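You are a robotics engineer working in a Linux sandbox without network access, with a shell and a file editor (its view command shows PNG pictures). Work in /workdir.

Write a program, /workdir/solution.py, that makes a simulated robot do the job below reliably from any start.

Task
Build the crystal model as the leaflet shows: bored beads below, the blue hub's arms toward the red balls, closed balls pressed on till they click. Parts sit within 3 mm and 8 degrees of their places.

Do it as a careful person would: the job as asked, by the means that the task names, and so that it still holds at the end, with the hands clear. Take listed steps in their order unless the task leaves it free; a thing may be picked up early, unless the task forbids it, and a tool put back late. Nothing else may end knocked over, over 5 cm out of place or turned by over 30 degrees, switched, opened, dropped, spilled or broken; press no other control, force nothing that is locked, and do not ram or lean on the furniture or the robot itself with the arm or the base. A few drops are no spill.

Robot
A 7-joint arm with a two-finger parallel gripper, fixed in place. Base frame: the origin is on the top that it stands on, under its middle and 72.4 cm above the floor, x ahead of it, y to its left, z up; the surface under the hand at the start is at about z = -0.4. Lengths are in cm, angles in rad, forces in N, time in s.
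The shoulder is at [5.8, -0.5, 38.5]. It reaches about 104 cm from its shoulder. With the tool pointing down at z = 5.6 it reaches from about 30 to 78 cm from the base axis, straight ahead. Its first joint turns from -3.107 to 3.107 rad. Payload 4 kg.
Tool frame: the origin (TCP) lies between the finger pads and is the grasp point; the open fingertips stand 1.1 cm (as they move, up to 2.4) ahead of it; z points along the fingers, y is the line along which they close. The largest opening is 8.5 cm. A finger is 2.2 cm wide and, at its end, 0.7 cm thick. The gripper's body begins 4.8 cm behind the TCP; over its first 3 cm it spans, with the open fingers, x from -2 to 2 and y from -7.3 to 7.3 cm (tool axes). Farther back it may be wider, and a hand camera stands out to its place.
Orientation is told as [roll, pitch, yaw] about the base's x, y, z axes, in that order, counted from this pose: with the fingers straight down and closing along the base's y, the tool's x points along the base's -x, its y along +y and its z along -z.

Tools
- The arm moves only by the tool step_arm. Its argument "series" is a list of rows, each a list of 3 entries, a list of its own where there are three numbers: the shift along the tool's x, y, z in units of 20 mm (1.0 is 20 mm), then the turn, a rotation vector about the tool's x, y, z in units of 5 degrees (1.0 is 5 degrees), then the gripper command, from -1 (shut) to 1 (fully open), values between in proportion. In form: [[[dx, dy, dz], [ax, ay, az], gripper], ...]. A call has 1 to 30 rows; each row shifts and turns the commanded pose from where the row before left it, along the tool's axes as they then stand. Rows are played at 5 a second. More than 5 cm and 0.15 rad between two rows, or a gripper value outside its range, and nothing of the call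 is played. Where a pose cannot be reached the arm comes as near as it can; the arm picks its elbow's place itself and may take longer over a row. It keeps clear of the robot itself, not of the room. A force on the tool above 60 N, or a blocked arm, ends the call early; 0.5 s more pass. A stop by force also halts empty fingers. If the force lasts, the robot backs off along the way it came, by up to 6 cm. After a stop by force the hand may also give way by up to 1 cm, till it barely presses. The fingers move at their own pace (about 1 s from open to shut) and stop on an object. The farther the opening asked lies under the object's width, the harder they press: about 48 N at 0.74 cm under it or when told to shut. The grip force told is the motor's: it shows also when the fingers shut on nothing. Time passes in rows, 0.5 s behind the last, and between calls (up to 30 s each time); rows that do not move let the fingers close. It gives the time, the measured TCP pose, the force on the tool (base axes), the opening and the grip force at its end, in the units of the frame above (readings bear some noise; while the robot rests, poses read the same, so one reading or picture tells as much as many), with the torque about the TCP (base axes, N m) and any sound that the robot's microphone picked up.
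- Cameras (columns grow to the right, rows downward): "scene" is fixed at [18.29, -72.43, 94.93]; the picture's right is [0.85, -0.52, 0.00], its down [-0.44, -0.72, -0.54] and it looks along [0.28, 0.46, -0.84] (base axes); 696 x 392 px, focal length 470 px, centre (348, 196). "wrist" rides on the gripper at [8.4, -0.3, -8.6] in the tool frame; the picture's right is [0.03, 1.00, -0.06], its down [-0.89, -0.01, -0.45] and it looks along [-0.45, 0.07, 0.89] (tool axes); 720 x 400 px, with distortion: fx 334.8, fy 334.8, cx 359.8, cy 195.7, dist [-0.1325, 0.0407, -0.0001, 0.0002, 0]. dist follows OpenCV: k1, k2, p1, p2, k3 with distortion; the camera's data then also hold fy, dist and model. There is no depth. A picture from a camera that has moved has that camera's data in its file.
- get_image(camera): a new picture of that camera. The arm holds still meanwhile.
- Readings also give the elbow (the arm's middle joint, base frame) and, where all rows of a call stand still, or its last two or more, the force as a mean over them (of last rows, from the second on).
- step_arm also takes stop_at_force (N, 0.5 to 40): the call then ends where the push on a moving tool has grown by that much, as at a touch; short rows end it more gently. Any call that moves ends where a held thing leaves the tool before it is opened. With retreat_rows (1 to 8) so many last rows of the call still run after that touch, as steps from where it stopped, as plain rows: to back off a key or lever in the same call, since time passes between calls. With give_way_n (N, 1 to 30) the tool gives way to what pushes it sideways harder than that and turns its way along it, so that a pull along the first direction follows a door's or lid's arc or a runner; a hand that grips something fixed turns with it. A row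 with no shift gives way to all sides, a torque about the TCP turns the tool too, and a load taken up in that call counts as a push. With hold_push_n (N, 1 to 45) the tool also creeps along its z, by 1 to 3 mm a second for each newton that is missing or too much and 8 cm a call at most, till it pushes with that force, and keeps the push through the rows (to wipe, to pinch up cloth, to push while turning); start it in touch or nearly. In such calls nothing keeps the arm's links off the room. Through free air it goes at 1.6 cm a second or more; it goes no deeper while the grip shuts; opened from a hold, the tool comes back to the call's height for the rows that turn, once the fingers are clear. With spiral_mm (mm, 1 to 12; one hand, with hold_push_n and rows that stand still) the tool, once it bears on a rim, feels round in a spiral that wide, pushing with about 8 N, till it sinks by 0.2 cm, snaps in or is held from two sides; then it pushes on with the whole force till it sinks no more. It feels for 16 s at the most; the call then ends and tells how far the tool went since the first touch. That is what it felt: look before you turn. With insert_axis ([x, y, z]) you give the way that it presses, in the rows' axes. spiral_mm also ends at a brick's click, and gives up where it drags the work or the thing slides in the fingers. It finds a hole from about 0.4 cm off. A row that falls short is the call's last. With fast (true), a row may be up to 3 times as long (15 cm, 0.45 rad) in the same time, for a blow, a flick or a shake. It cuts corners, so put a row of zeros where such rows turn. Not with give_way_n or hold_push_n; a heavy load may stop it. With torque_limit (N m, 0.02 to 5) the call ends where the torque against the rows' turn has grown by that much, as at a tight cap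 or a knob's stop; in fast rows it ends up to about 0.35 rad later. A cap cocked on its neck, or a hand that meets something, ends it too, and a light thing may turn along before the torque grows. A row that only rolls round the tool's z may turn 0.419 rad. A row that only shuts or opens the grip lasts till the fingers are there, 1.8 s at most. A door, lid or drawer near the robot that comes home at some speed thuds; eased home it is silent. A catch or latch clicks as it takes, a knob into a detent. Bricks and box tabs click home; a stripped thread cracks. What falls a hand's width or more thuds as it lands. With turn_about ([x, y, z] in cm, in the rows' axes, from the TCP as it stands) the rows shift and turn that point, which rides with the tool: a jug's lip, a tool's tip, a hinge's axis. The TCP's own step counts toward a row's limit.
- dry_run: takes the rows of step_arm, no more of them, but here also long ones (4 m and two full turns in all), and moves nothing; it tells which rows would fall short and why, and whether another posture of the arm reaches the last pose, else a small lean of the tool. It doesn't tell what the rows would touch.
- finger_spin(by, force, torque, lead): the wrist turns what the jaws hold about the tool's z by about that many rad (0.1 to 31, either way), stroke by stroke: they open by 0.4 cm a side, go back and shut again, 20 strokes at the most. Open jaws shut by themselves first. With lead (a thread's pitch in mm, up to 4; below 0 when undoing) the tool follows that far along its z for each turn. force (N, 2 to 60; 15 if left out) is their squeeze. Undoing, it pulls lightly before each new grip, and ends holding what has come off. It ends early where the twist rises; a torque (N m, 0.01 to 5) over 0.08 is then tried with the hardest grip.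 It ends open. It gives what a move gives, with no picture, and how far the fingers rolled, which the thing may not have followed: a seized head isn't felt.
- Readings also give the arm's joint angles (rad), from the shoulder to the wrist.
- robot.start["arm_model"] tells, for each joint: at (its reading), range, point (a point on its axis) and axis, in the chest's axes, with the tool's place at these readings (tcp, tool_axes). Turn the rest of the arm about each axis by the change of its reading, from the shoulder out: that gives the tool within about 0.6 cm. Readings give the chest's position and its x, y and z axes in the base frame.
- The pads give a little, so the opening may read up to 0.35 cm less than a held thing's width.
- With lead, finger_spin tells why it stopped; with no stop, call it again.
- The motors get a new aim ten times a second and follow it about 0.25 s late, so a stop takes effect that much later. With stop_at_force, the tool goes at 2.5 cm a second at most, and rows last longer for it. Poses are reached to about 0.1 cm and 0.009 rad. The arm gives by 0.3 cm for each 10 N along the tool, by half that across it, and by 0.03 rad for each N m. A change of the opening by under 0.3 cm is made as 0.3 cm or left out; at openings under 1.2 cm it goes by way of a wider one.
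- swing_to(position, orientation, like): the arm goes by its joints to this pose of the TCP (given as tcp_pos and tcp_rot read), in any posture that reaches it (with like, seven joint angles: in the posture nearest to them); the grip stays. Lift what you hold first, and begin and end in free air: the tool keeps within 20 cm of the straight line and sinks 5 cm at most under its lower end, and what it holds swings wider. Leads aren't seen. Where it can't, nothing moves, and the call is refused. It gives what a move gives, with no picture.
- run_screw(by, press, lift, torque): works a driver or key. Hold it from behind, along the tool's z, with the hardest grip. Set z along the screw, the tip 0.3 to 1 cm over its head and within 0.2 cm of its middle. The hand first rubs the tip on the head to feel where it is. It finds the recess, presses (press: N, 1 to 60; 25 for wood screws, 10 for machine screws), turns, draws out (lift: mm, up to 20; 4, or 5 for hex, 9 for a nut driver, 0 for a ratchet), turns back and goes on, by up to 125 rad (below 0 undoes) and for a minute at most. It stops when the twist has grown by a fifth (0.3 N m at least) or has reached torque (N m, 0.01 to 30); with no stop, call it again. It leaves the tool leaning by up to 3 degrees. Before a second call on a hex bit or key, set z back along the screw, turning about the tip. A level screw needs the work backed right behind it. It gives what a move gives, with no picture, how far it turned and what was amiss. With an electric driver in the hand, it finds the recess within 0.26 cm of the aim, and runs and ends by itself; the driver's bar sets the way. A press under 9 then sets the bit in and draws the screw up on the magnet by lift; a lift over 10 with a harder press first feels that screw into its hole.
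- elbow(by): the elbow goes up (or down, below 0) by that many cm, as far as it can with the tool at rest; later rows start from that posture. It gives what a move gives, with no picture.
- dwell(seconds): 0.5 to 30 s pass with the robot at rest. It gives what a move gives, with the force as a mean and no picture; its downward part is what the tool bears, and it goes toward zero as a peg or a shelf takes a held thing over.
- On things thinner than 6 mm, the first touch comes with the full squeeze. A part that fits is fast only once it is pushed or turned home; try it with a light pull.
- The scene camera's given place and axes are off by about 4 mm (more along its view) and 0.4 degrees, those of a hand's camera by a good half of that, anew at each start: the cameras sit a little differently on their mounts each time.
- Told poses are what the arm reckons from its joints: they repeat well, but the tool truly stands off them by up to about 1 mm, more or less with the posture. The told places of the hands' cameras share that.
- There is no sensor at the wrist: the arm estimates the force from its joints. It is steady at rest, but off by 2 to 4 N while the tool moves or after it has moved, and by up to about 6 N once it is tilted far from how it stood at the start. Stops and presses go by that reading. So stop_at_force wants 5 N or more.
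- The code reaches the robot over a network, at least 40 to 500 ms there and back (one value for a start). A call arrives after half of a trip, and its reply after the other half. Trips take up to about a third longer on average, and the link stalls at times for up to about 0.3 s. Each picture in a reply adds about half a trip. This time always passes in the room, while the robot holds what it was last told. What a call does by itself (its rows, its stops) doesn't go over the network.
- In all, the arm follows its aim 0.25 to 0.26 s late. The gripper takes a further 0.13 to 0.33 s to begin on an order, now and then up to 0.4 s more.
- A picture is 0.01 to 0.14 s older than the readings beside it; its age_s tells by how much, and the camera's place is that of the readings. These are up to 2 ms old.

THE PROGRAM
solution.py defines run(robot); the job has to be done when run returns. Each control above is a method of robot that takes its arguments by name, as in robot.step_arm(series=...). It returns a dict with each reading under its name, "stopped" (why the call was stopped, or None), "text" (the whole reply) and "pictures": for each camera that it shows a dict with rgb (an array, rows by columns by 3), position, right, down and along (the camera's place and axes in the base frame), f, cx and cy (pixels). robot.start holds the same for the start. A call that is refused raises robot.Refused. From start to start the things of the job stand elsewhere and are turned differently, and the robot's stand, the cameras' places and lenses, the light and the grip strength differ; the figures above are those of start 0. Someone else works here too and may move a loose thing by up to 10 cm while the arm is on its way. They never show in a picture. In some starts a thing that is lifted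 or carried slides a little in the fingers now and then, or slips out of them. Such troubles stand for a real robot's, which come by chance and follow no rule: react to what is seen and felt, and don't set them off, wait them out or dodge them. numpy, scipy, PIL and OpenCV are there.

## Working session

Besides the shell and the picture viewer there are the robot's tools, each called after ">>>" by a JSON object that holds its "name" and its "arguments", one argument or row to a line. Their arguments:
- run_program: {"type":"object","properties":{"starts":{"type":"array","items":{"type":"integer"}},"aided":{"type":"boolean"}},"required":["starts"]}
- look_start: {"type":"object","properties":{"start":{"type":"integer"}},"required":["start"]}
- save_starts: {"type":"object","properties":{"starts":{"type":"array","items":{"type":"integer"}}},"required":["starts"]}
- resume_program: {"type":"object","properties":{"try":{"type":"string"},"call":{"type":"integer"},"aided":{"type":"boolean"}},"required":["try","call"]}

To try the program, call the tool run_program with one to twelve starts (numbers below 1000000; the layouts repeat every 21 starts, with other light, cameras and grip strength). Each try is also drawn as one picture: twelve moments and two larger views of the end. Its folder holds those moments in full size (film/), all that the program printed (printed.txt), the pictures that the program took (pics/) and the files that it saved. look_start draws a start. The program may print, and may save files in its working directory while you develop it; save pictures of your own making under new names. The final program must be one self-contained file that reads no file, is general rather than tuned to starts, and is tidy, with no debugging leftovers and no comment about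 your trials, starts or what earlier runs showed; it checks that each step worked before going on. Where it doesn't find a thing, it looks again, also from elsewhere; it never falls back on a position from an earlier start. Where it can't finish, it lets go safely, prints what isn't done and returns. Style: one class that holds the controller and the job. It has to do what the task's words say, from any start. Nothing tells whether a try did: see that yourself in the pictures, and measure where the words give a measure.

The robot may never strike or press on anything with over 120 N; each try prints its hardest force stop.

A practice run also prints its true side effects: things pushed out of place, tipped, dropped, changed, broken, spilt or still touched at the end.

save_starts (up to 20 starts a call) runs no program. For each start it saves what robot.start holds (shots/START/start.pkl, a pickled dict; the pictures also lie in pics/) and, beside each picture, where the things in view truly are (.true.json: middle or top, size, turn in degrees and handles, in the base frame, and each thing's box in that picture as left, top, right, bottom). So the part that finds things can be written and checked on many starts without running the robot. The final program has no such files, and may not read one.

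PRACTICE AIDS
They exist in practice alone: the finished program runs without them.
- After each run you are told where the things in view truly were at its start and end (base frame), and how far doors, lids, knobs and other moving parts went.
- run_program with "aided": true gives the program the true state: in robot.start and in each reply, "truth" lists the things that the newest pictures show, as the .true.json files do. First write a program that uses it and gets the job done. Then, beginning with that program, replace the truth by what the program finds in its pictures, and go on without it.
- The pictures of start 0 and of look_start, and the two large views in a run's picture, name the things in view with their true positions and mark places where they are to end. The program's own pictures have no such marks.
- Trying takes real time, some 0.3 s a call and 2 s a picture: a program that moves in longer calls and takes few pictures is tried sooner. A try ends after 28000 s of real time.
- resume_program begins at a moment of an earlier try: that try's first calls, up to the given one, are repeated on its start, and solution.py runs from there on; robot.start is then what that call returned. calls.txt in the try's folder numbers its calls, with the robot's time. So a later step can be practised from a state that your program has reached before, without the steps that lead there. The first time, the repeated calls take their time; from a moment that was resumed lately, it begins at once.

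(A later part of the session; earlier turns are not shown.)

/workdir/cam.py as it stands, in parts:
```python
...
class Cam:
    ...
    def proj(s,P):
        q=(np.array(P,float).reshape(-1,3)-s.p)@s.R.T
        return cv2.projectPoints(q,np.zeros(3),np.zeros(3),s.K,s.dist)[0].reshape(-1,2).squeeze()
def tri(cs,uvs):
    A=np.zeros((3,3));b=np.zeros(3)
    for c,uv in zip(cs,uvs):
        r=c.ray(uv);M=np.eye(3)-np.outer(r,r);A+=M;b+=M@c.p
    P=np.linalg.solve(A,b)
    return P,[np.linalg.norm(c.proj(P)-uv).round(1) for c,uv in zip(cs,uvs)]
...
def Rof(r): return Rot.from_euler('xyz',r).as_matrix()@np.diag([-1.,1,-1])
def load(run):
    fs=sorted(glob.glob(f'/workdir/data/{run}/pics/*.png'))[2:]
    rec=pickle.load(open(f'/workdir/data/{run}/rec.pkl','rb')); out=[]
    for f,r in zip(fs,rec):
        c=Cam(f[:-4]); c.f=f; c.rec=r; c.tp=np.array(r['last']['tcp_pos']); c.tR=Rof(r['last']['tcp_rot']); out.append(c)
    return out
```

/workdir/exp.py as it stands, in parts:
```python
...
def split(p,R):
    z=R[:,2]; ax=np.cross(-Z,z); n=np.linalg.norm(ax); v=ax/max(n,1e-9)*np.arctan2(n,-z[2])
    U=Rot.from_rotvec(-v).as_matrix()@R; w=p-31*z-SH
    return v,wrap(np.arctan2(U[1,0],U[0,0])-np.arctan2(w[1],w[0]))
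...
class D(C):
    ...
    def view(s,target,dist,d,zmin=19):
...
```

View /workdir/v/a.png

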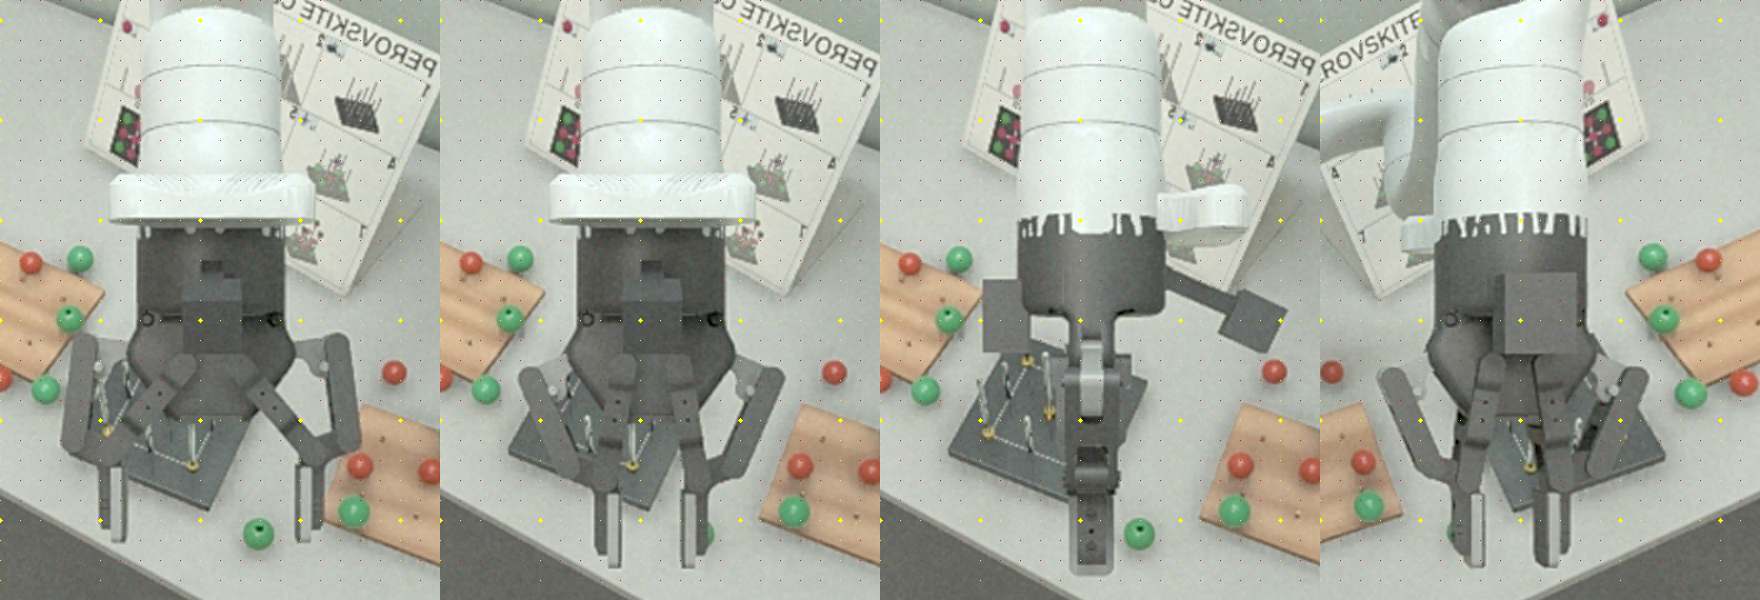

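```bash
cd /workdir; python3 - <<'E'
from cam import *
cs=load('007_start3')
s=0.85
def t(*a): 
    P,e=tri([cs[i] for i,_ in a],[(np.array(uv)-[612*(i%3),340*(i//3)])/s for i,uv in a]); print(P,e)
t((0,(191,101)),(2,(1369,249)))
t((1,(824,225)),(2,(1458,69)))
# pedestal in scene pictures of different starts
S=lambda n:Cam(f'shots/{n}/pics/000_scene')
for n in (0,1,4,8,13,14):
    c=Cam(f'shots/{n}/pics/000_wrist'); d=pickle.load(open(f'shots/{n}/start.pkl','rb')); R=Rof(d['tcp_rot']); print(n,R.T@(c.p-d['tcp_pos']),R.T@c.R[2],c.dist,d['arm_model']['point'][0])
o=[]
for n in (0,4,6,8,13,14):
    c=S(n); im=cv2.resize(c.rgb[:,:,::-1],None,fx=2,fy=2,interpolation=cv2.INTER_CUBIC); im=(255*(im/255.)**.6).astype('u1')
    for z in (7,10):
        q=c.proj([[-8,-14,z],[14,-14,z],[14,20,z],[-8,20,z]])*2+.5; cv2.polylines(im,[q.round().astype('i4')],True,(0,0,255),1)
    m=(c.proj([3,3,8])*2).astype(int); im=cv2.copyMakeBorder(im,300,300,300,300,0); o.append(im[m[1]+300-180:m[1]+300+180,m[0]+300-220:m[0]+300+220])
a=np.vstack([np.hstack(o[:3]),np.hstack(o[3:])])
def ortho(c,m,yaw,z,w=16,h=10,k=20.6):
    a,b=np.meshgrid(np.arange(660)/k-w,np.arange(412)/k-h); e=np.array([np.cos(yaw),np.sin(yaw),0]); f=np.array([-e[1],e[0],0])
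    P=np.r_[m,z]+a[...,None]*e+b[...,None]*f; uv=c.proj(P.reshape(-1,3)).reshape(*a.shape,2).astype('f4')
    im=cv2.remap(c.rgb[:,:,::-1].copy(),uv[...,0],uv[...,1],cv2.INTER_CUBIC)
    for x in range(-w,w):
        for y in range(-h,h): cv2.circle(im,(int((x+w)*k),int((y+h)*k)),0 if x%5 or y%5 else 2,(255,0,0),-1)
    return im
c2=load('007_start2')
cv2.imwrite('v/a.png',np.vstack([a,np.hstack([ortho(c2[1],[8.3,-25.3],np.radians(-19),.6),ortho(c2[4],[58,-38.6],np.radians(-17),.6)])]))
import json
print([t for t in json.load(open('shots/2/pics/000_scene.true.json'))['things'] if 'peg' in t['name']])
names=set()
for r in (0,1,2,3,8,14):
    for c in load(f'007_start{r}'):
        for t in c.rec['truth']:
            if t['name'].split()[0] not in ('red','green','blue','crystal'): names.add((r,t['name'],tuple(t['centre']),tuple(t['size']),t['yaw']))
for n in sorted(names): print(n)
E
```

```text
[ 11.782 -12.703  10.322] [np.float64(0.7), np.float64(0.6)]
[11.983 22.056  8.342] [np.float64(0.9), np.float64(1.3)]
0 [ 8.42  -0.257 -8.55 ] [-0.45  0.07  0.89] [-0.133  0.041 -0.     0.     0.   ] [6.0, 0.0, -12.83]
1 [ 7.95 -0.29 -8.06] [-0.375  0.036  0.926] [-0.148  0.043  0.    -0.     0.   ] [6.0, 0.0, -12.83]
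4 [ 8.373  0.41  -8.387] [-0.458  0.031  0.889] [-0.104  0.034  0.    -0.002  0.   ] [6.0, 0.0, -12.83]
8 [ 7.96  0.24 -8.3 ] [-0.384  0.058  0.922] [-0.153  0.03  -0.001 -0.     0.   ] [6.0, 0.0, -12.83]
13 [ 7.316 -0.022 -8.045] [-0.441 -0.059  0.895] [-0.12   0.028 -0.     0.     0.   ] [6.0, 0.0, -12.83]
14 [ 7.44  0.16 -8.06] [-0.437  0.066  0.897] [-0.114  0.027 -0.001  0.001  0.   ] [6.0, 0.0, -12.83]
[{'name': 'peg board', 'centre': [58.0, -38.6, 1.1], 'size': [25.0, 15.0, 3.4], 'yaw': -17.0, 'tilt': 0, 'foot_top_z': [-0.6, 2.8], 'box': [372, 217, 482, 323]}, {'name': 'peg board', 'centre': [8.3, -25.3, 0.5], 'size': [25.0, 15.0, 2.1], 'yaw': -19.0, 'tilt': 0, 'foot_top_z': [-0.6, 1.5], 'box': [273, 119, 358, 178]}]
(2, 'leaflet', (52.2, -10.4, 12.7), (42.0, 19.3, 26.5), -9.0)
(2, 'peg board', (58.0, -38.6, 1.1), (25.0, 15.0, 3.4), -17.0)
```

View /workdir/v/a.png

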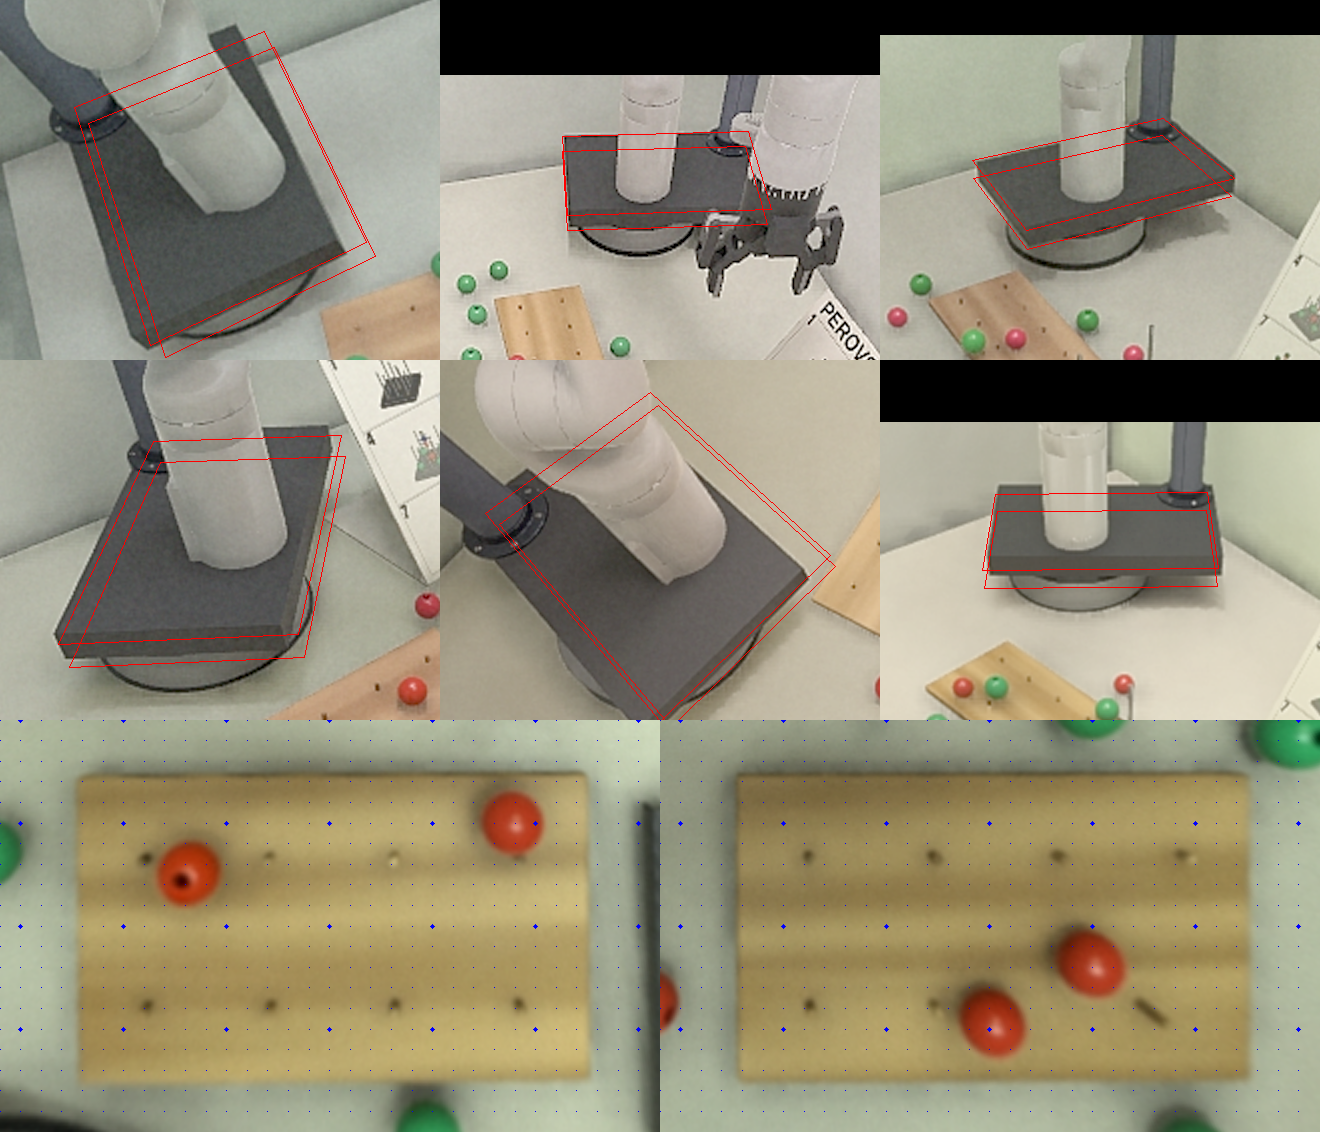

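```bash
cd /workdir
python3 - <<'E'
from cam import *
import json,os
def crop(c,P,half,n=120):
    d=P-c.p; d/=np.linalg.norm(d); e=np.cross(d,[0,0,1.]); e/=np.linalg.norm(e); f=np.cross(d,e)
    a,b=np.meshgrid(*[np.linspace(-half,half,n)]*2)
    uv=c.proj((P+a[...,None]*e+b[...,None]*f).reshape(-1,3)).reshape(n,n,2).astype('f4')
    return cv2.remap(c.rgb[:,:,::-1].copy(),uv[...,0],uv[...,1],cv2.INTER_CUBIC)
rows=[]
for r in (0,1,2,3,8,14):
    cs=load(f'007_start{r}'); th={tuple(t['centre']):t for c in cs for t in c.rec['truth']}
    for P,t in th.items():
        if t['tilt']>10 or ('hub' in t['name'] and r in(1,2,3)):
            P=np.array(P); o=[]
            for c in cs:
                q=c.R@(P-c.p)
                if q[2]<0 or abs(q[0]/q[2])>1.2 or abs(q[1]/q[2])>.7: continue
                uv=c.proj(P)
                if 10<uv[0]<700 and 10<uv[1]<330:
                    im=crop(c,P,4.2 if 'hub' in t['name'] else 2.3); cv2.putText(im,f"{r} {t['name'][-4:]}{t['tilt']} e{np.degrees(np.arcsin((c.p-P)[2]/np.linalg.norm(c.p-P))):.0f}",(1,10),0,.35,(255,0,0)); o.append(im)
            o=o[-14:]; rows.append(np.hstack(o+[o[0]*0]*(14-len(o))))
cv2.imwrite('v/a.png',np.vstack(rows))
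st={}
for s in os.listdir('shots'):
  for cam in('scene','wrist'):
    if not os.path.exists(f'shots/{s}/pics/000_{cam}.png'): continue
    c=Cam(f'shots/{s}/pics/000_{cam}'); th=json.load(open(f'shots/{s}/pics/000_{cam}.true.json'))['things']
    im=c.rgb.astype(float); v=im.max(2); sat=1-im.min(2)/(v+1); m=(sat<.35)&(v>np.percentile(v,60))&(v<250); w=np.median(im[m],0); st.setdefault('white'+cam,[]).append(np.r_[np.log(w[0]/w[1]),np.log(w[2]/w[1]),w.mean()])
    for t in th:
        if 'box' not in t or t['name'].split()[0] not in('red','green'): continue
        uv=c.proj(t['centre']).round().astype(int)
        if not(5<uv[0]<690 and 5<uv[1]<(250 if cam=='wrist' else 385)): continue
        p=np.median(im[uv[1]-3:uv[1]+4,uv[0]-3:uv[0]+4].reshape(-1,3),0)/w*w.mean()+8
        st.setdefault(t['name'].split()[0]+cam,[]).append(np.r_[np.log(p[0]/p[1]),np.log(p[2]/p[1]),p.max()])
for k,v in st.items(): print(k,len(v),np.percentile(v,[0,5,50,95,100],axis=0).T.round(2).tolist())
E
```

```text
whitescene 39 [[nan, nan, nan, nan, nan], [nan, nan, nan, nan, nan], [nan, nan, nan, nan, nan]]
greenscene 309 [[nan, nan, nan, nan, nan], [nan, nan, nan, nan, nan], [nan, nan, nan, nan, nan]]
redscene 230 [[nan, nan, nan, nan, nan], [nan, nan, nan, nan, nan], [nan, nan, nan, nan, nan]]
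whitewrist 39 [[-0.06, -0.03, 0.05, 0.13, 0.2], [-0.28, -0.23, -0.13, -0.05, -0.02], [117.0, 129.27, 176.0, 208.8, 223.67]]
greenwrist 116 [[-1.17, -1.05, -0.78, -0.5, -0.24], [-0.79, -0.73, -0.43, -0.26, -0.18], [50.39, 99.47, 142.94, 179.68, 193.83]]
redwrist 87 [[0.57, 0.75, 1.05, 1.35, 1.48], [-1.56, -0.85, -0.02, 0.36, 0.42], [82.73, 131.07, 169.84, 214.68, 228.44]]
numpy/_core/fromnumeric.py:3860: RuntimeWarning: Mean of empty slice.
  return _methods._mean(a, axis=axis, dtype=dtype,
numpy/_core/_methods.py:136: RuntimeWarning: invalid value encountered in divide
  ret = um.true_divide(
```

View /workdir/v/a.png

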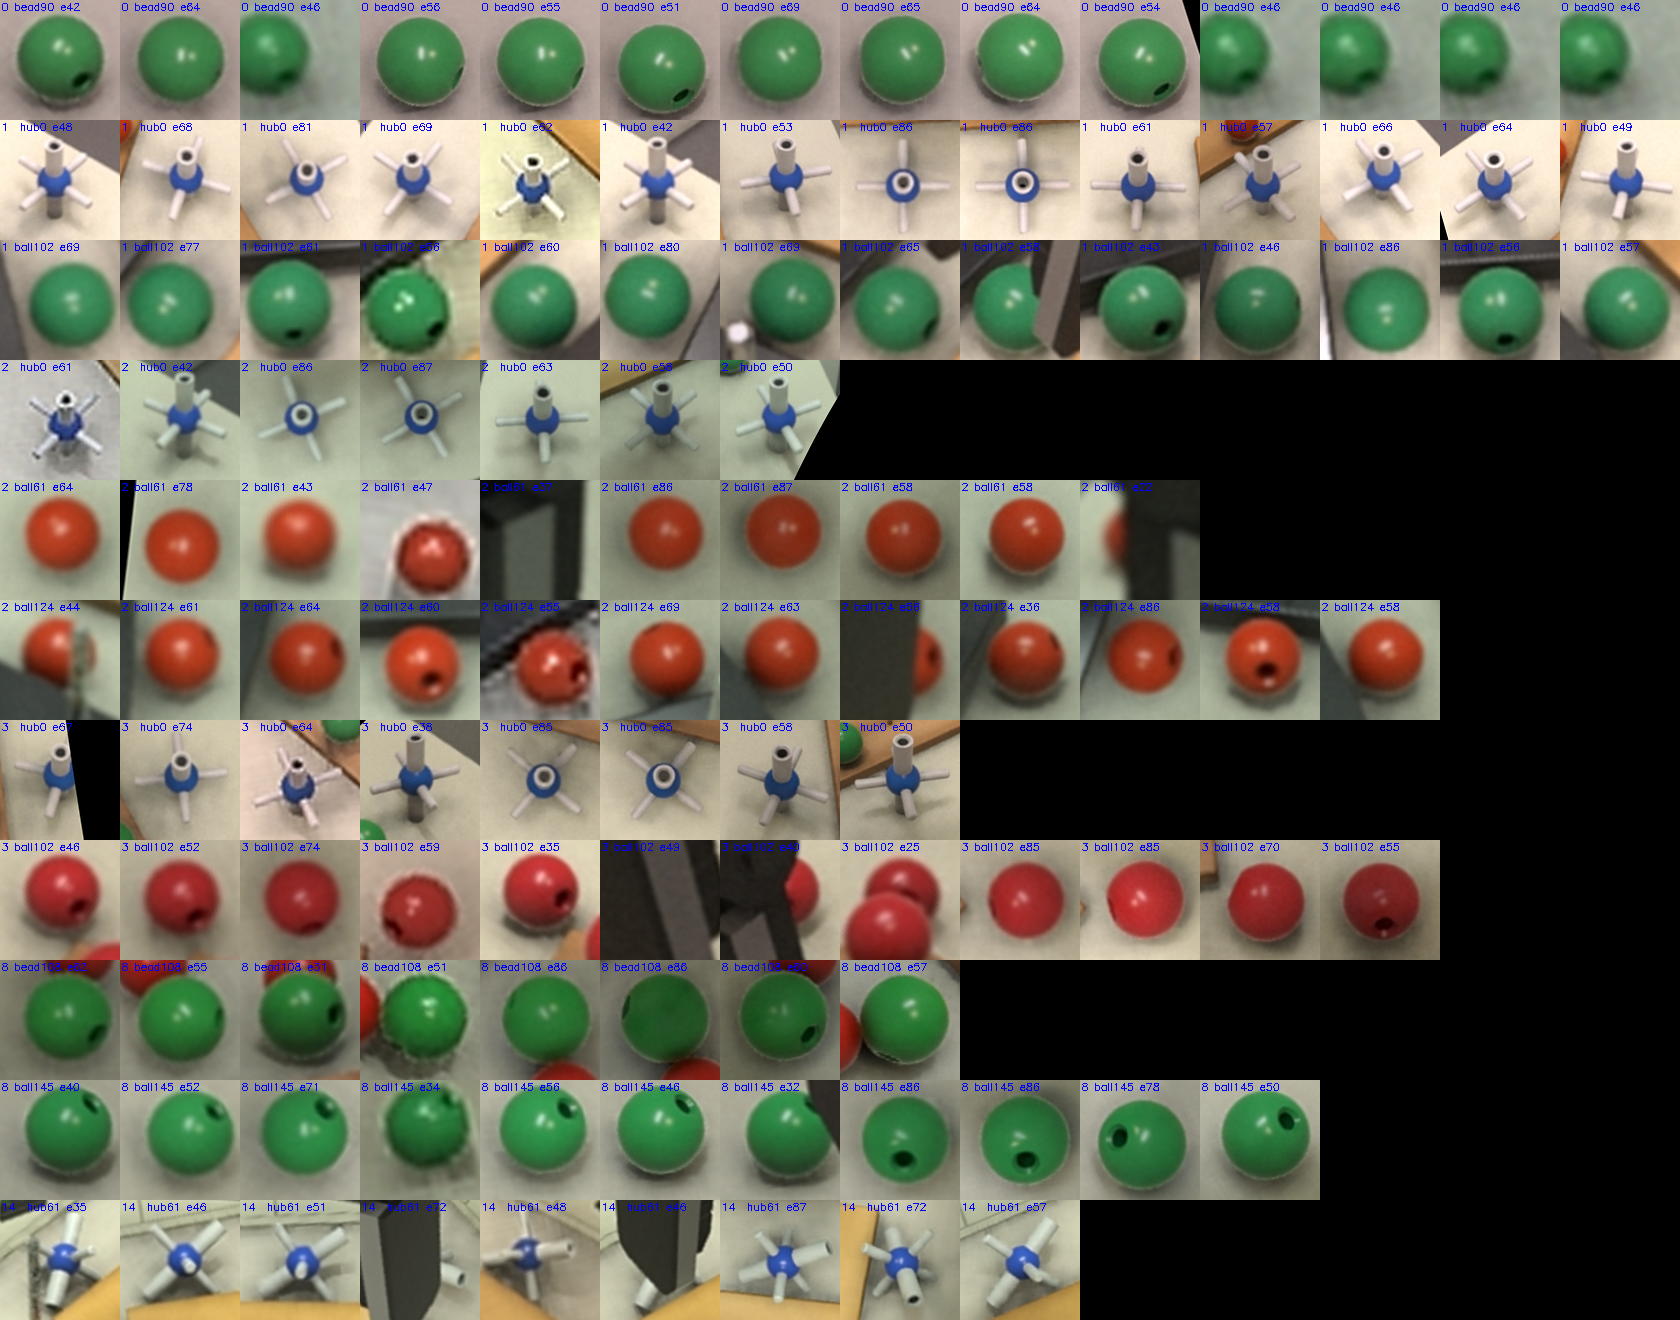

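```bash
cd /workdir; mkdir -p src; cat > src/a_head.py <<'E'
"""Builds the perovskite cell: threads the beads and the hub, then clicks the closed balls on.

Lengths are in cm and angles in rad. Heights of things count from the table top.
"""
from itertools import combinations, product
from types import SimpleNamespace as Record

import cv2
import numpy as np
from numpy.linalg import norm
from scipy.optimize import least_squares
from scipy.spatial.transform import Rotation

UP = np.array([0.0, 0.0, 1.0])

# The kit.
RADIUS = {"red": 1.5, "green": 1.7, "blue": 1.2}
FLAT = {"bead": 0.15, "ball": 0.1}
HUB_HALF, HUB_ARM, SLEEVE_RADIUS, ARM_RADIUS = 3.58, 3.3, 0.6, 0.3
PLATE_HALF, PLATE_TOP, COLLAR_RADIUS, ROD_RADIUS = 8.5, 1.8, 0.6, 0.3
CENTRE = (0, 0)
CORNERS = [(5, 5), (-5, 5), (-5, -5), (5, -5)]
SIDES = [(5, 0), (0, 5), (-5, 0), (0, -5)]
LOW, MIDDLE, HIGH = 4.4, 9.4, 14.4
TIP = {rod: MIDDLE if rod in SIDES else HIGH for rod in [CENTRE] + CORNERS + SIDES}
BOARD_HALF, BOARD_TOP = (12.5, 7.5), 1.2
PEGS = list(product((-9, -3, 3, 9), (-3.6, 3.6)))
LEAFLET_WIDTH, LEAFLET_LENGTH, LEAFLET_SLOPE = 42.0, 30.0, 1.08

# The leaflet's steps: colour, kind, rods, final height of the part's middle.
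STEPS = [
    ("red", "bead", [CENTRE], LOW),
    ("green", "bead", CORNERS, LOW),
    ("blue", "hub", [CENTRE], MIDDLE),
    ("red", "ball", SIDES, MIDDLE),
    ("red", "ball", [CENTRE], HIGH),
    ("green", "ball", CORNERS, HIGH),
]

# The robot.
TOOL_DOWN = np.diag([-1.0, 1.0, -1.0])
SHOULDER = np.array([6.0, 0.0, 38.5])
UPPER_ARM, FOREARM, HAND_LENGTH, FULL_GAP = 42.1, 31.4, 31.0, 8.5


# ---------------------------------------------------------------- geometry

def unit(v):
    v = np.asarray(v, float)
    return v / np.maximum(norm(v, axis=-1, keepdims=True), 1e-12)


def wrap(a, period=2 * np.pi):
    return (a + period / 2) % period - period / 2


def angle(a, b):
    return np.arccos(np.clip(np.sum(unit(a) * unit(b), axis=-1), -1, 1))


def heading(a):
    """The level unit vector at this angle from the base's x."""
    return np.stack([np.cos(a), np.sin(a), np.zeros(np.shape(a))], axis=-1)


def turn(vector):
    return Rotation.from_rotvec(vector).as_matrix()


def turn_vector(matrix):
    return Rotation.from_matrix(matrix).as_rotvec()


def shortest_turn(a, b):
    """The rotation vector that takes direction a to direction b."""
    return unit(np.cross(a, b)) * angle(a, b)[..., None]


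def across(axis):
    """Two unit vectors square to the axis and to each other."""
    first = unit(np.cross(axis, [0.3137, 0.9492, 0.0251]))
    return first, np.cross(axis, first)


def circle(axis, count):
    """Unit vectors evenly round an axis, or round each of several."""
    first, second = across(axis)
    a = np.arange(count)[:, None] * 2 * np.pi / count
    return np.cos(a) * first[..., None, :] + np.sin(a) * second[..., None, :]


def globe(count):
    """Unit vectors spread evenly over all directions."""
    k = np.arange(count) + 0.5
    z = 1 - 2 * k / count
    return heading(k * np.pi * (3 - 5 ** 0.5)) * np.sqrt(1 - z * z)[:, None] + z[:, None] * UP


def climb(score, start, steps, halvings=5):
    """Pattern search for the highest score; score takes a stack of parameter rows."""
    best, steps = np.array(start, float), np.array(steps, float)
    moves = np.array([m for m in product((0, -1, 1), repeat=len(best)) if np.abs(m).sum() <= 2])
    for _ in range(60):
        scores = score(best + moves * steps)
        k = int(np.argmax(scores))
        best = best + moves[k] * steps
        if k == 0:
            steps, halvings = steps / 2, halvings - 1
            if halvings < 0:
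                break
    return best, float(scores[k])

E
cat > src/b_vision.py <<'E'

# ---------------------------------------------------------------- pictures

def white_gains(rgb):
    """Channel gains that make the bright, pale parts of a picture grey."""
    pixels = rgb[::3, ::3].reshape(-1, 3).astype(float) + 1
    top = pixels.max(axis=1)
    pale = pixels[(pixels.min(axis=1) > 0.62 * top) & (top < 252)]
    if len(pale) < 100:
        return np.ones(3)
    white = np.median(pale[pale.sum(axis=1) >= np.percentile(pale.sum(axis=1), 60)], axis=0)
    return white.mean() / white


def make_view(picture, gains):
    """A picture with its camera and with a mask for each colour of the kit."""
    rgb = (np.asarray(picture["rgb"]) * gains).astype(np.float32)
    level = np.log(cv2.GaussianBlur(rgb, (0, 0), 0.8) + 6)
    red, blue = level[..., 0] - level[..., 1], level[..., 2] - level[..., 1]
    masks = {
        "green": (red < -0.3) & (blue < -0.03),
        "red": (red > 0.62) & (red - blue > 0.35),
        "blue": (blue > 0.3) & (blue - red > 0.55),
        "wood": (red > 0.06) & (red < 0.62) & (red - blue > 0.36) & (blue < -0.08),
    }
    axes = Rotation.from_matrix([picture["right"], picture["down"], picture["along"]]).as_matrix()
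    position = np.array(picture["position"], float)
    matrix = np.array([[picture["f"], 0, picture["cx"]],
                       [0, picture.get("fy", picture["f"]), picture["cy"]], [0, 0, 1]], float)
    return Record(rgb=rgb, grey=np.sqrt(rgb @ np.float32([0.3, 0.55, 0.15]) + 5),
                  masks={name: mask.astype(np.float32) for name, mask in masks.items()},
                  free=np.ones(rgb.shape[:2], np.float32), f=matrix[0, 0], matrix=matrix,
                  dist=np.array(picture.get("dist", np.zeros(5)), float),
                  told=(position, axes), position=position, axes=axes)


def correct_mount(view, error):
    """Moves the view's camera from its told pose by a shift and a turn in its own axes."""
    position, axes = view.told
    view.position, view.axes = position + error[:3] @ axes, turn(error[3:6]) @ axes


def project(view, points):
    q = (np.asarray(points, float) - view.position) @ view.axes.T
    depth = np.maximum(q[..., 2], 1e-3)
    x, y = np.clip(q[..., 0] / depth, -4, 4), np.clip(q[..., 1] / depth, -4, 4)
    k1, k2, p1, p2, k3 = view.dist
    r2 = np.minimum(x * x + y * y, 4)
    scale = 1 + r2 * (k1 + r2 * (k2 + r2 * k3))
    u = x * scale + 2 * p1 * x * y + p2 * (r2 + 2 * x * x)
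    v = y * scale + 2 * p2 * x * y + p1 * (r2 + 2 * y * y)
    return np.stack([u, v], axis=-1) * np.diag(view.matrix)[:2] + view.matrix[:2, 2]


def rays(view, pixels):
    pixels = np.asarray(pixels, float)
    flat = cv2.undistortPointsIter(pixels.reshape(-1, 1, 2), view.matrix, view.dist,
                                   None, None, (3, 30, 1e-8)).reshape(-1, 2)
    return unit(np.c_[flat, np.ones(len(flat))] @ view.axes).reshape(*pixels.shape[:-1], 3)


def at_height(view, ray, z):
    """Where rays from the camera come down to a height."""
    return view.position + ray * ((z - view.position[2]) / np.minimum(ray[..., 2:], -1e-3))


def sample(image, pixels, border=cv2.BORDER_CONSTANT):
    grid = np.asarray(pixels, np.float32)
    flat = grid.reshape(-1, 2)
    rows = np.resize(flat, (-(-len(flat) // 256), 256, 2))
    values = cv2.remap(image, rows, None, cv2.INTER_LINEAR, borderMode=border)
    return values.reshape(-1, *image.shape[2:])[:len(flat)].reshape(grid.shape[:-1] + image.shape[2:])


def in_sight(view, points):
    """Whether points fall inside the picture and beside the hand."""
    return sample(view.free, project(view, points)) > 0.99


def meet(origins, directions):
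    """The point nearest to several lines."""
    squares = np.eye(3) - directions[..., :, None] * directions[..., None, :]
    return np.linalg.solve(squares.sum(axis=0) + 1e-9 * np.eye(3),
                           (squares @ origins[..., None]).sum(axis=0))[..., 0]


def fit_circle(points, tolerance):
    """Middle, radius and inlier count of the circle that passes most of the points."""
    rows, squares = np.c_[2 * points, np.ones(len(points))], np.sum(points ** 2, axis=1)
    picks = np.random.default_rng(0).integers(len(points), size=(80, 3))
    trials = np.linalg.solve(rows[picks] + 1e-7 * np.eye(3), squares[picks][..., None])[..., 0]

    def misses(c):
        radius = np.sqrt(np.abs(c[..., 2] + np.sum(c[..., :2] ** 2, axis=-1)))
        return np.abs(norm(points - c[..., None, :2], axis=-1) - radius[..., None]), radius

    best = trials[np.argmin(np.minimum(misses(trials)[0], tolerance).sum(axis=1))]
    for _ in range(4):
        weight = np.clip(1 - (misses(best)[0] / (1.5 * tolerance)) ** 2, 1e-4, 1)
        best = np.linalg.lstsq(rows * weight[:, None], squares * weight, rcond=None)[0]
    miss, radius = misses(best)
    return best[:2], float(radius), int(np.sum(miss < tolerance))


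def fit_sphere(view, colour, ray, size):
    """Fits the outline of a ball, from a rough direction and a rough radius in pixels."""
    mask, count = view.masks[colour], 90
    for fine in (False, False, True):
        spokes, plane = circle(ray, count), np.array(across(ray))
        reach = 3.5 if fine else max(5.0, 0.4 * size)
        radii = size + np.arange(-reach, reach + 0.01, 0.25 if fine else 0.5)
        pixels = project(view, view.position + ray * view.f + spokes[:, None] * radii[:, None])
        inside, free = sample(mask, pixels) > 0.5, sample(view.free, pixels) > 0.99
        if fine:
            colours = cv2.GaussianBlur(sample(view.rgb, pixels), (9, 1), 2.0)
            slope = norm(np.gradient(colours, axis=1), axis=2)
            slope[:, :5] = slope[:, -5:] = 0
            peak = np.maximum(slope - 0.7 * slope.max(axis=1, keepdims=True), 0) + 1e-9
            edge = peak @ radii / peak.sum(axis=1)
            valid = inside[:, 1] & ~inside[:, -1] & free[:, :-6].all(axis=1)
        else:
            leaves = inside[:, :-1] & ~inside[:, 1:] & free[:, 1:]
            edge = radii[::-1][np.argmax(leaves[:, ::-1], axis=1)] - 0.25
            valid = leaves.any(axis=1)
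        if valid.sum() < 16:
            return None
        points = (spokes[valid] @ plane.T) * edge[valid, None]
        middle, size, hits = fit_circle(points, 0.45 if fine else 0.9)
        if not 3 < size < 150 or norm(middle) > 2 * size:
            return None
        ray = unit(ray * view.f + middle @ plane)
    distance = RADIUS[colour] * np.hypot(view.f, size) / size
    return Record(view=view, colour=colour, ray=ray, size=size, rim=hits / count,
                  distance=distance, centre=view.position + ray * distance)


def sphere_near(view, colour, centre):
    """The outline of a ball that is expected about here, or None."""
    offset = centre - view.position
    size = view.f * RADIUS[colour] / np.sqrt(max(offset @ offset - RADIUS[colour] ** 2, 1.0))
    found = fit_sphere(view, colour, unit(offset), size)
    if found and abs(found.size - size) < 0.15 * size + 0.5 and angle(found.ray, offset) * view.f < size:
        return found
    return None


def find_spheres(view, colour):
    """All round patches of a colour."""
    mask = cv2.morphologyEx(view.masks[colour].astype(np.uint8), cv2.MORPH_OPEN, np.ones((2, 2)))
    mask = cv2.morphologyEx(mask, cv2.MORPH_CLOSE, np.ones((9, 9) if colour == "blue" else (3, 3)))
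    outlines = cv2.findContours(mask, cv2.RETR_EXTERNAL, cv2.CHAIN_APPROX_SIMPLE)[0]
    for outline in outlines:
        cv2.fillPoly(mask, [cv2.convexHull(outline) if colour == "blue" else outline], 1)
    depth = cv2.distanceTransform(mask, cv2.DIST_L2, 5)
    found = []
    for _ in range(60):
        _, size, _, pixel = cv2.minMaxLoc(depth)
        if not 3 < size < 200:
            break
        cv2.circle(depth, pixel, int(1.3 * size + 1), 0, -1)
        ray = rays(view, pixel)
        ball = fit_sphere(view, colour, ray, size * (ray @ view.axes[2]) ** 0.7)
        if ball and ball.rim > 0.3 and all(angle(ball.ray, b.ray) * view.f > 0.5 * b.size for b in found):
            found.append(ball)
    return found


def group_sightings(sightings):
    """Gathers sightings from several views that agree on one ball."""
    groups = []
    for seen in sorted(sightings, key=lambda s: -s.size * s.rim):
        for group in groups:
            if group[0].colour != seen.colour or any(s.view is seen.view for s in group):
                continue
            both = group + [seen]
            centre = centre_of(both)
            if all(norm(np.cross(centre - s.view.position, s.ray)) < 0.7
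                   and abs(norm(centre - s.view.position) / s.distance - 1) < 0.1 for s in both):
                group.append(seen)
                break
        else:
            groups.append([seen])
    return groups


def centre_of(sightings):
    """The middle of a ball from its directions and, more weakly, its apparent sizes."""
    weights = [(np.eye(3) - 0.998 * np.outer(s.ray, s.ray)) * (s.rim / s.distance) ** 2 for s in sightings]
    return np.linalg.solve(sum(weights), sum(w @ s.centre for w, s in zip(weights, sightings)))


def calibrate(groups):
    """The hand camera's error (shift, turn, swell of outlines in pixels) that makes all views agree."""
    def misses(error):
        terms = [error / [0.25, 0.25, 0.25, 0.005, 0.005, 0.005, 0.3]]
        spin = turn(error[3:6])
        for group in groups:
            origins = np.array([s.view.told[0] + error[:3] @ s.view.told[1] for s in group])
            aims = np.array([s.view.axes @ s.ray @ spin @ s.view.told[1] for s in group])
            offsets = meet(origins, aims) - origins
            f, radius = group[0].view.f, RADIUS[group[0].colour]
            sizes = f * radius / np.sqrt(np.sum(offsets ** 2, axis=1) - radius ** 2)
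            terms.append((unit(offsets) - aims).ravel() * f / 0.3)
            terms.append((sizes + error[6] - [s.size for s in group]) / 0.2)
        return np.concatenate(terms)

    return least_squares(misses, np.zeros(7), loss="soft_l1", x_scale=[1, 1, 1, 0.02, 0.02, 0.02, 1]).x

E
cat > build.sh <<'E'
cat /workdir/src/*.py > /workdir/core.py
E
sh build.sh; cat > tv.py <<'E'
import core as K, numpy as np, time, cv2
from cam import load,Cam
from numpy.linalg import norm
def views(run):
    cs=[c for c in load(run) if 'wrist' in c.f]
    g=K.white_gains(Cam(f'data/{run}/pics/000_wrist').rgb); vs=[]
    for c in cs:
        v=K.make_view(dict(c.d,rgb=c.rgb),g); v.c=c; vs.append(v)
        if hasattr(K,'mask_hand'): K.mask_hand(v,c.tp,c.tR,c.rec['last']['finger_gap'])
    th={tuple(t['centre']):t for c in cs for t in c.rec['truth']}
    return vs,list(th.values())
def calib(vs):
    ss=[s for v in vs for col in('red','green') for s in K.find_spheres(v,col) if abs(s.centre[2]-1.5)<2+.06*s.distance and s.rim>.7]
    gs=[g for g in K.group_sightings(ss) if len(g)>2]
    e=K.calibrate(gs)
    for v in vs: K.correct_mount(v,e)
    return e
if __name__=='__main__':
  for r in (0,1,2,3,8,14):
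    vs,th=views(f'007_start{r}'); t=time.time()
    e=calib(vs[:9]); print(r,e.round(4),'%.1fs'%(time.time()-t)); print(' ',calib(vs).round(4))
    for v in vs: K.correct_mount(v,e)
    ss=[s for v in vs for col in('red','green','blue') for s in K.find_spheres(v,col) if abs(s.centre[2]-1.5)<2+.06*s.distance]
    E=[];res=[];ds=[];false=[]
    for g in K.group_sightings(ss):
        c=K.centre_of(g); t=min(th,key=lambda t:norm(c-t['centre'])); d=c-t['centre']
        if norm(d)>.5 or len(g)<2: false.append((g[0].colour,len(g),round(norm(d),1),round(g[0].rim,2),round(g[0].size))); continue
        E.append(d)
        for s in g:
            if s.colour=='blue': continue
            res.append(norm(np.cross(c-s.view.position,s.ray))); ds.append(s.size-s.view.f*K.RADIUS[s.colour]/np.sqrt(norm(c-s.view.position)**2-K.RADIUS[s.colour]**2))
        if g[0].colour=='blue': print('  hub',d,[(round(s.rim,2),round(float(norm(c-s.view.position)/s.distance*1.2),2)) for s in g][:6])
    print('  n',len(E),'mean',np.mean(E,0),'sd',np.std(E,0),'ray res',np.percentile(res,[50,90]),'size',np.percentile(ds,[10,50,90]),'false',len(false),[f for f in false if f[1]>1 or f[2]<3])
E
python3 tv.py | sed 's/np.float64//g'
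```

```text
0 [-0.03   0.018  0.162  0.    -0.     0.001 -0.511] 0.3s
  [-0.064  0.02   0.168 -0.    -0.001  0.001 -0.509]
  hub [ 0.018  0.039 -0.197] [(0.56, 1.22), (0.6, 1.22), (0.58, 1.22), (0.44, 1.22), (0.53, 1.22), (0.38, 1.22)]
  n 15 mean [-0.026 -0.003 -0.09 ] sd [0.04  0.034 0.076] ray res [0.03  0.071] size [-0.669 -0.502 -0.34 ] false 0 []
1 [ 0.141  0.313  0.174  0.002 -0.002  0.001 -0.474] 0.4s
  [ 0.133  0.292  0.17   0.002 -0.002  0.001 -0.512]
  hub [ 0.029 -0.031 -0.015] [(0.64, 1.2), (0.6, 1.21), (0.51, 1.2), (0.52, 1.2), (0.54, 1.2), (0.51, 1.19)]
  n 15 mean [-0.004 -0.041 -0.02 ] sd [0.039 0.03  0.063] ray res [0.024 0.045] size [-0.78  -0.482 -0.329] false 2 []
2 [ 0.216 -0.204 -0.178  0.001  0.002  0.    -0.683] 0.4s
  [ 0.204 -0.262 -0.093  0.002  0.002 -0.001 -0.745]
  hub [-0.04  -0.085  0.032] [(0.69, 1.19), (0.62, 1.2), (0.51, 1.2), (0.59, 1.18), (0.56, 1.2), (0.54, 1.19)]
  n 15 mean [ 0.028 -0.063  0.038] sd [0.032 0.029 0.044] ray res [0.034 0.075] size [-1.071 -0.712 -0.491] false 5 []
3 [ 0.19  -0.074  0.302  0.004  0.001 -0.003 -0.507] 0.4s
  [ 0.153 -0.038  0.359  0.002  0.    -0.003 -0.546]
  hub [-0.052  0.101 -0.053] [(0.64, 1.2), (0.56, 1.22), (0.51, 1.21), (0.53, 1.19), (0.54, 1.19), (0.51, 1.21)]
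  n 15 mean [-0.053  0.106 -0.012] sd [0.055 0.035 0.049] ray res [0.027 0.071] size [-0.831 -0.523 -0.364] false 7 []
8 [ 0.149 -0.205  0.524  0.003 -0.002  0.002 -0.514] 0.4s
  [ 0.136 -0.132  0.335  0.003 -0.003  0.003 -0.578]
  hub [-0.044  0.017 -0.131] [(0.7, 1.2), (0.57, 1.22), (0.56, 1.21), (0.63, 1.2), (0.53, 1.22), (0.61, 1.2)]
  n 15 mean [-0.023  0.01  -0.194] sd [0.047 0.027 0.079] ray res [0.038 0.078] size [-1.11  -0.539 -0.371] false 4 []
14 [ 0.182  0.195 -0.004  0.001  0.001  0.    -0.498] 0.4s
  [ 0.17   0.204  0.004  0.001  0.001  0.    -0.507]
  hub [0.048 0.046 0.054] [(0.54, 1.2), (0.51, 1.2), (0.49, 1.19), (0.59, 1.17), (0.54, 1.1), (0.56, 1.19)]
  n 15 mean [ 0.047  0.03  -0.091] sd [0.035 0.046 0.077] ray res [0.026 0.057] size [-0.667 -0.495 -0.317] false 9 []
```

```bash
cd /workdir; sed -i 's/cv2.GaussianBlur(sample(view.rgb, pixels), (9, 1), 2.0)/cv2.GaussianBlur(sample(view.rgb, pixels) ** 2.2, (9, 1), 2.0)/' src/b_vision.py; sh build.sh; python3 tv.py | sed 's/np.float64//g' | grep -v hub
python3 - <<'E'
from tv import *
o=[]
for r,i in ((0,7),(8,7)):
    vs,th=views(f'007_start{r}'); calib(vs); b=[t for t in th if 'base' in t['name']][0]
    v=vs[i]; B=np.array(b['centre'])-[0,0,7.2]; y=np.radians(b['yaw']); Rz=K.turn([0,0,y])
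    m=K.project(v,B+[0,0,6]).astype(int); x0,y0=max(m[0]-150,0),max(m[1]-150,0)
    im=cv2.resize(v.c.rgb[y0:y0+300,x0:x0+300,::-1],None,fx=3,fy=3,interpolation=cv2.INTER_CUBIC)
    pts=[[*r,K.TIP[r]] for r in K.TIP]+[[*r,2.85] for r in K.CORNERS]+[[x,y,z] for x in(-8.5,8.5) for y in(-8.5,8.5) for z in (0,1.8)]+[[x,y,1.8] for x,y in((2.5,5),(2.5,-5),(5,2.5),(-5,2.5))]
    for p in K.project(v,B+np.array(pts)@Rz.T): cv2.circle(im,tuple(((p-[x0,y0])*3+1).round().astype(int)),2,(0,0,255),-1)
    o.append(im)
cv2.imwrite('v/a.png',np.hstack(o))
E
```

```text
0 [-0.026 -0.003  0.146  0.001 -0.     0.001 -0.274] 0.3s
  [-0.075  0.015  0.152  0.    -0.001  0.001 -0.276]
  n 15 mean [-0.019 -0.005 -0.077] sd [0.036 0.03  0.079] ray res [0.036 0.096] size [-0.473 -0.263 -0.092] false 0 []
1 [ 0.137  0.317  0.171  0.002 -0.002  0.001 -0.124] 0.4s
  [ 0.139  0.305  0.15   0.002 -0.002  0.001 -0.16 ]
  n 15 mean [-0.001 -0.04  -0.023] sd [0.038 0.032 0.058] ray res [0.021 0.045] size [-0.387 -0.146 -0.031] false 2 []
2 [ 0.229 -0.223 -0.166  0.001  0.002  0.    -0.25 ] 0.4s
  [ 0.201 -0.259 -0.116  0.002  0.002 -0.    -0.292]
  n 15 mean [ 0.022 -0.067  0.006] sd [0.035 0.029 0.04 ] ray res [0.036 0.079] size [-0.632 -0.269 -0.1  ] false 8 []
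3 [ 0.22  -0.071  0.295  0.004  0.002 -0.002 -0.167] 0.3s
  [ 0.166 -0.041  0.331  0.002  0.001 -0.003 -0.212]
  n 15 mean [-0.052  0.107 -0.019] sd [0.056 0.038 0.055] ray res [0.027 0.06 ] size [-0.434 -0.175 -0.027] false 11 [('red', 1, (2.1), 0.39, 12)]
8 [ 0.151 -0.18   0.507  0.002 -0.002  0.003 -0.212] 0.4s
  [ 0.13  -0.159  0.349  0.003 -0.003  0.003 -0.267]
  n 15 mean [-0.021  0.012 -0.175] sd [0.044 0.029 0.083] ray res [0.04  0.073] size [-0.756 -0.243 -0.107] false 5 []
14 [ 0.173  0.194 -0.017  0.001  0.001  0.001 -0.168] 0.4s
  [ 0.16   0.185  0.01   0.001  0.     0.001 -0.164]
  n 15 mean [ 0.046  0.032 -0.09 ] sd [0.027 0.046 0.075] ray res [0.029 0.055] size [-0.284 -0.145  0.027] false 9 []
```

View /workdir/v/a.png

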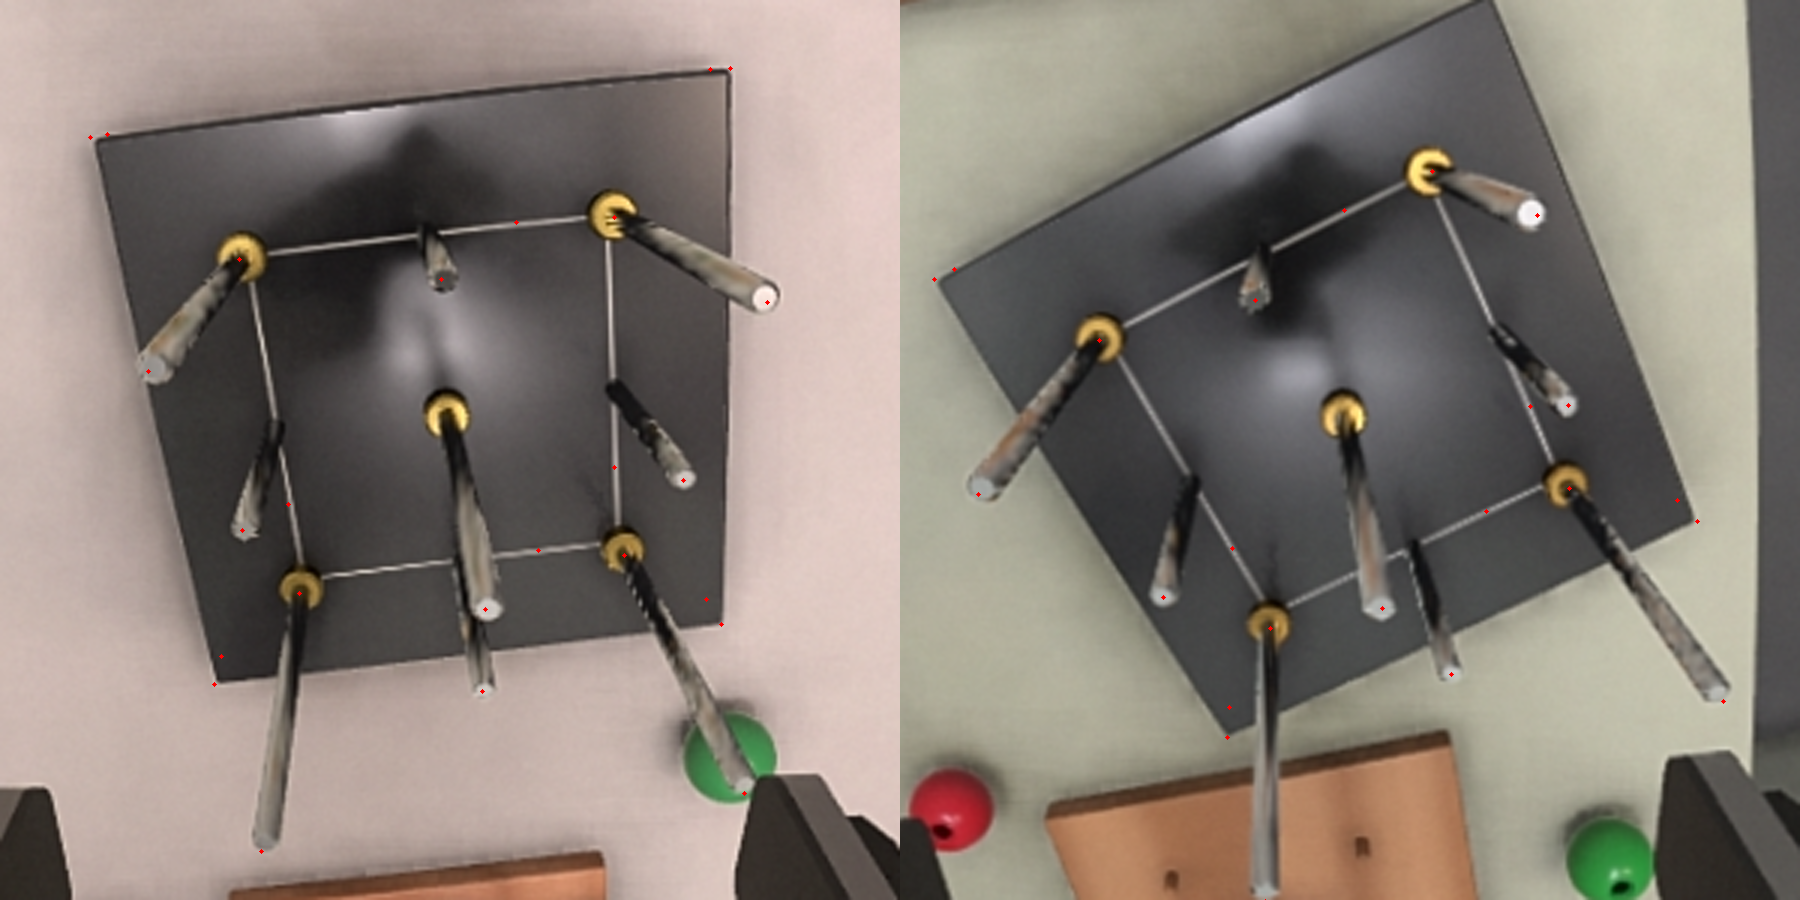

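```bash
cd /workdir; python3 - <<'E'
from tv import *
vs,th=views('007_start0'); e=calib(vs)
def V(f):
    c=Cam(f); v=K.make_view(dict(c.d,rgb=c.rgb),np.ones(3)); K.correct_mount(v,e); return v
def side(v,P,h0,h1,w,k=60):
    d=P-v.position; s=K.unit(np.cross(d,K.UP)); a,b=np.meshgrid(np.arange(-w,w,1/k),np.arange(h1,h0,-1/k))
    im=K.sample(v.rgb,K.project(v,P+a[...,None]*s+b[...,None]*K.UP))[:,:,::-1].clip(0,255).astype('u1').copy()
    for x in np.arange(-int(w),w,.5):
        for z in np.arange(h0,h1,.5): cv2.circle(im,(round((x+w)*k),round((h1-z)*k)),1 if z%1 or x%1 else 2,(0,0,255),-1)
    return im
B=np.array([48.68,-30.7,-.45]); Rz=K.turn([0,0,np.radians(-8)]); o=[]
v=V('data/005_start0/pics/016_wrist')
for r in((-5,5),(0,0),(5,-5),(0,5),(-5,0)): o.append(side(v,B+Rz@[*r,0],0,15,1.5))
v=V('data/006_start0/pics/036_wrist'); o.append(side(v,B+Rz@[-5,5,0],0,15,1.5))
v=V('data/005_start0/pics/027_wrist'); o.append(side(v,np.array([91.6,-22.3,-.45]),-1,14,4))
cv2.imwrite('v/a.png',np.hstack(o))
E
```

```text
(no output)
```

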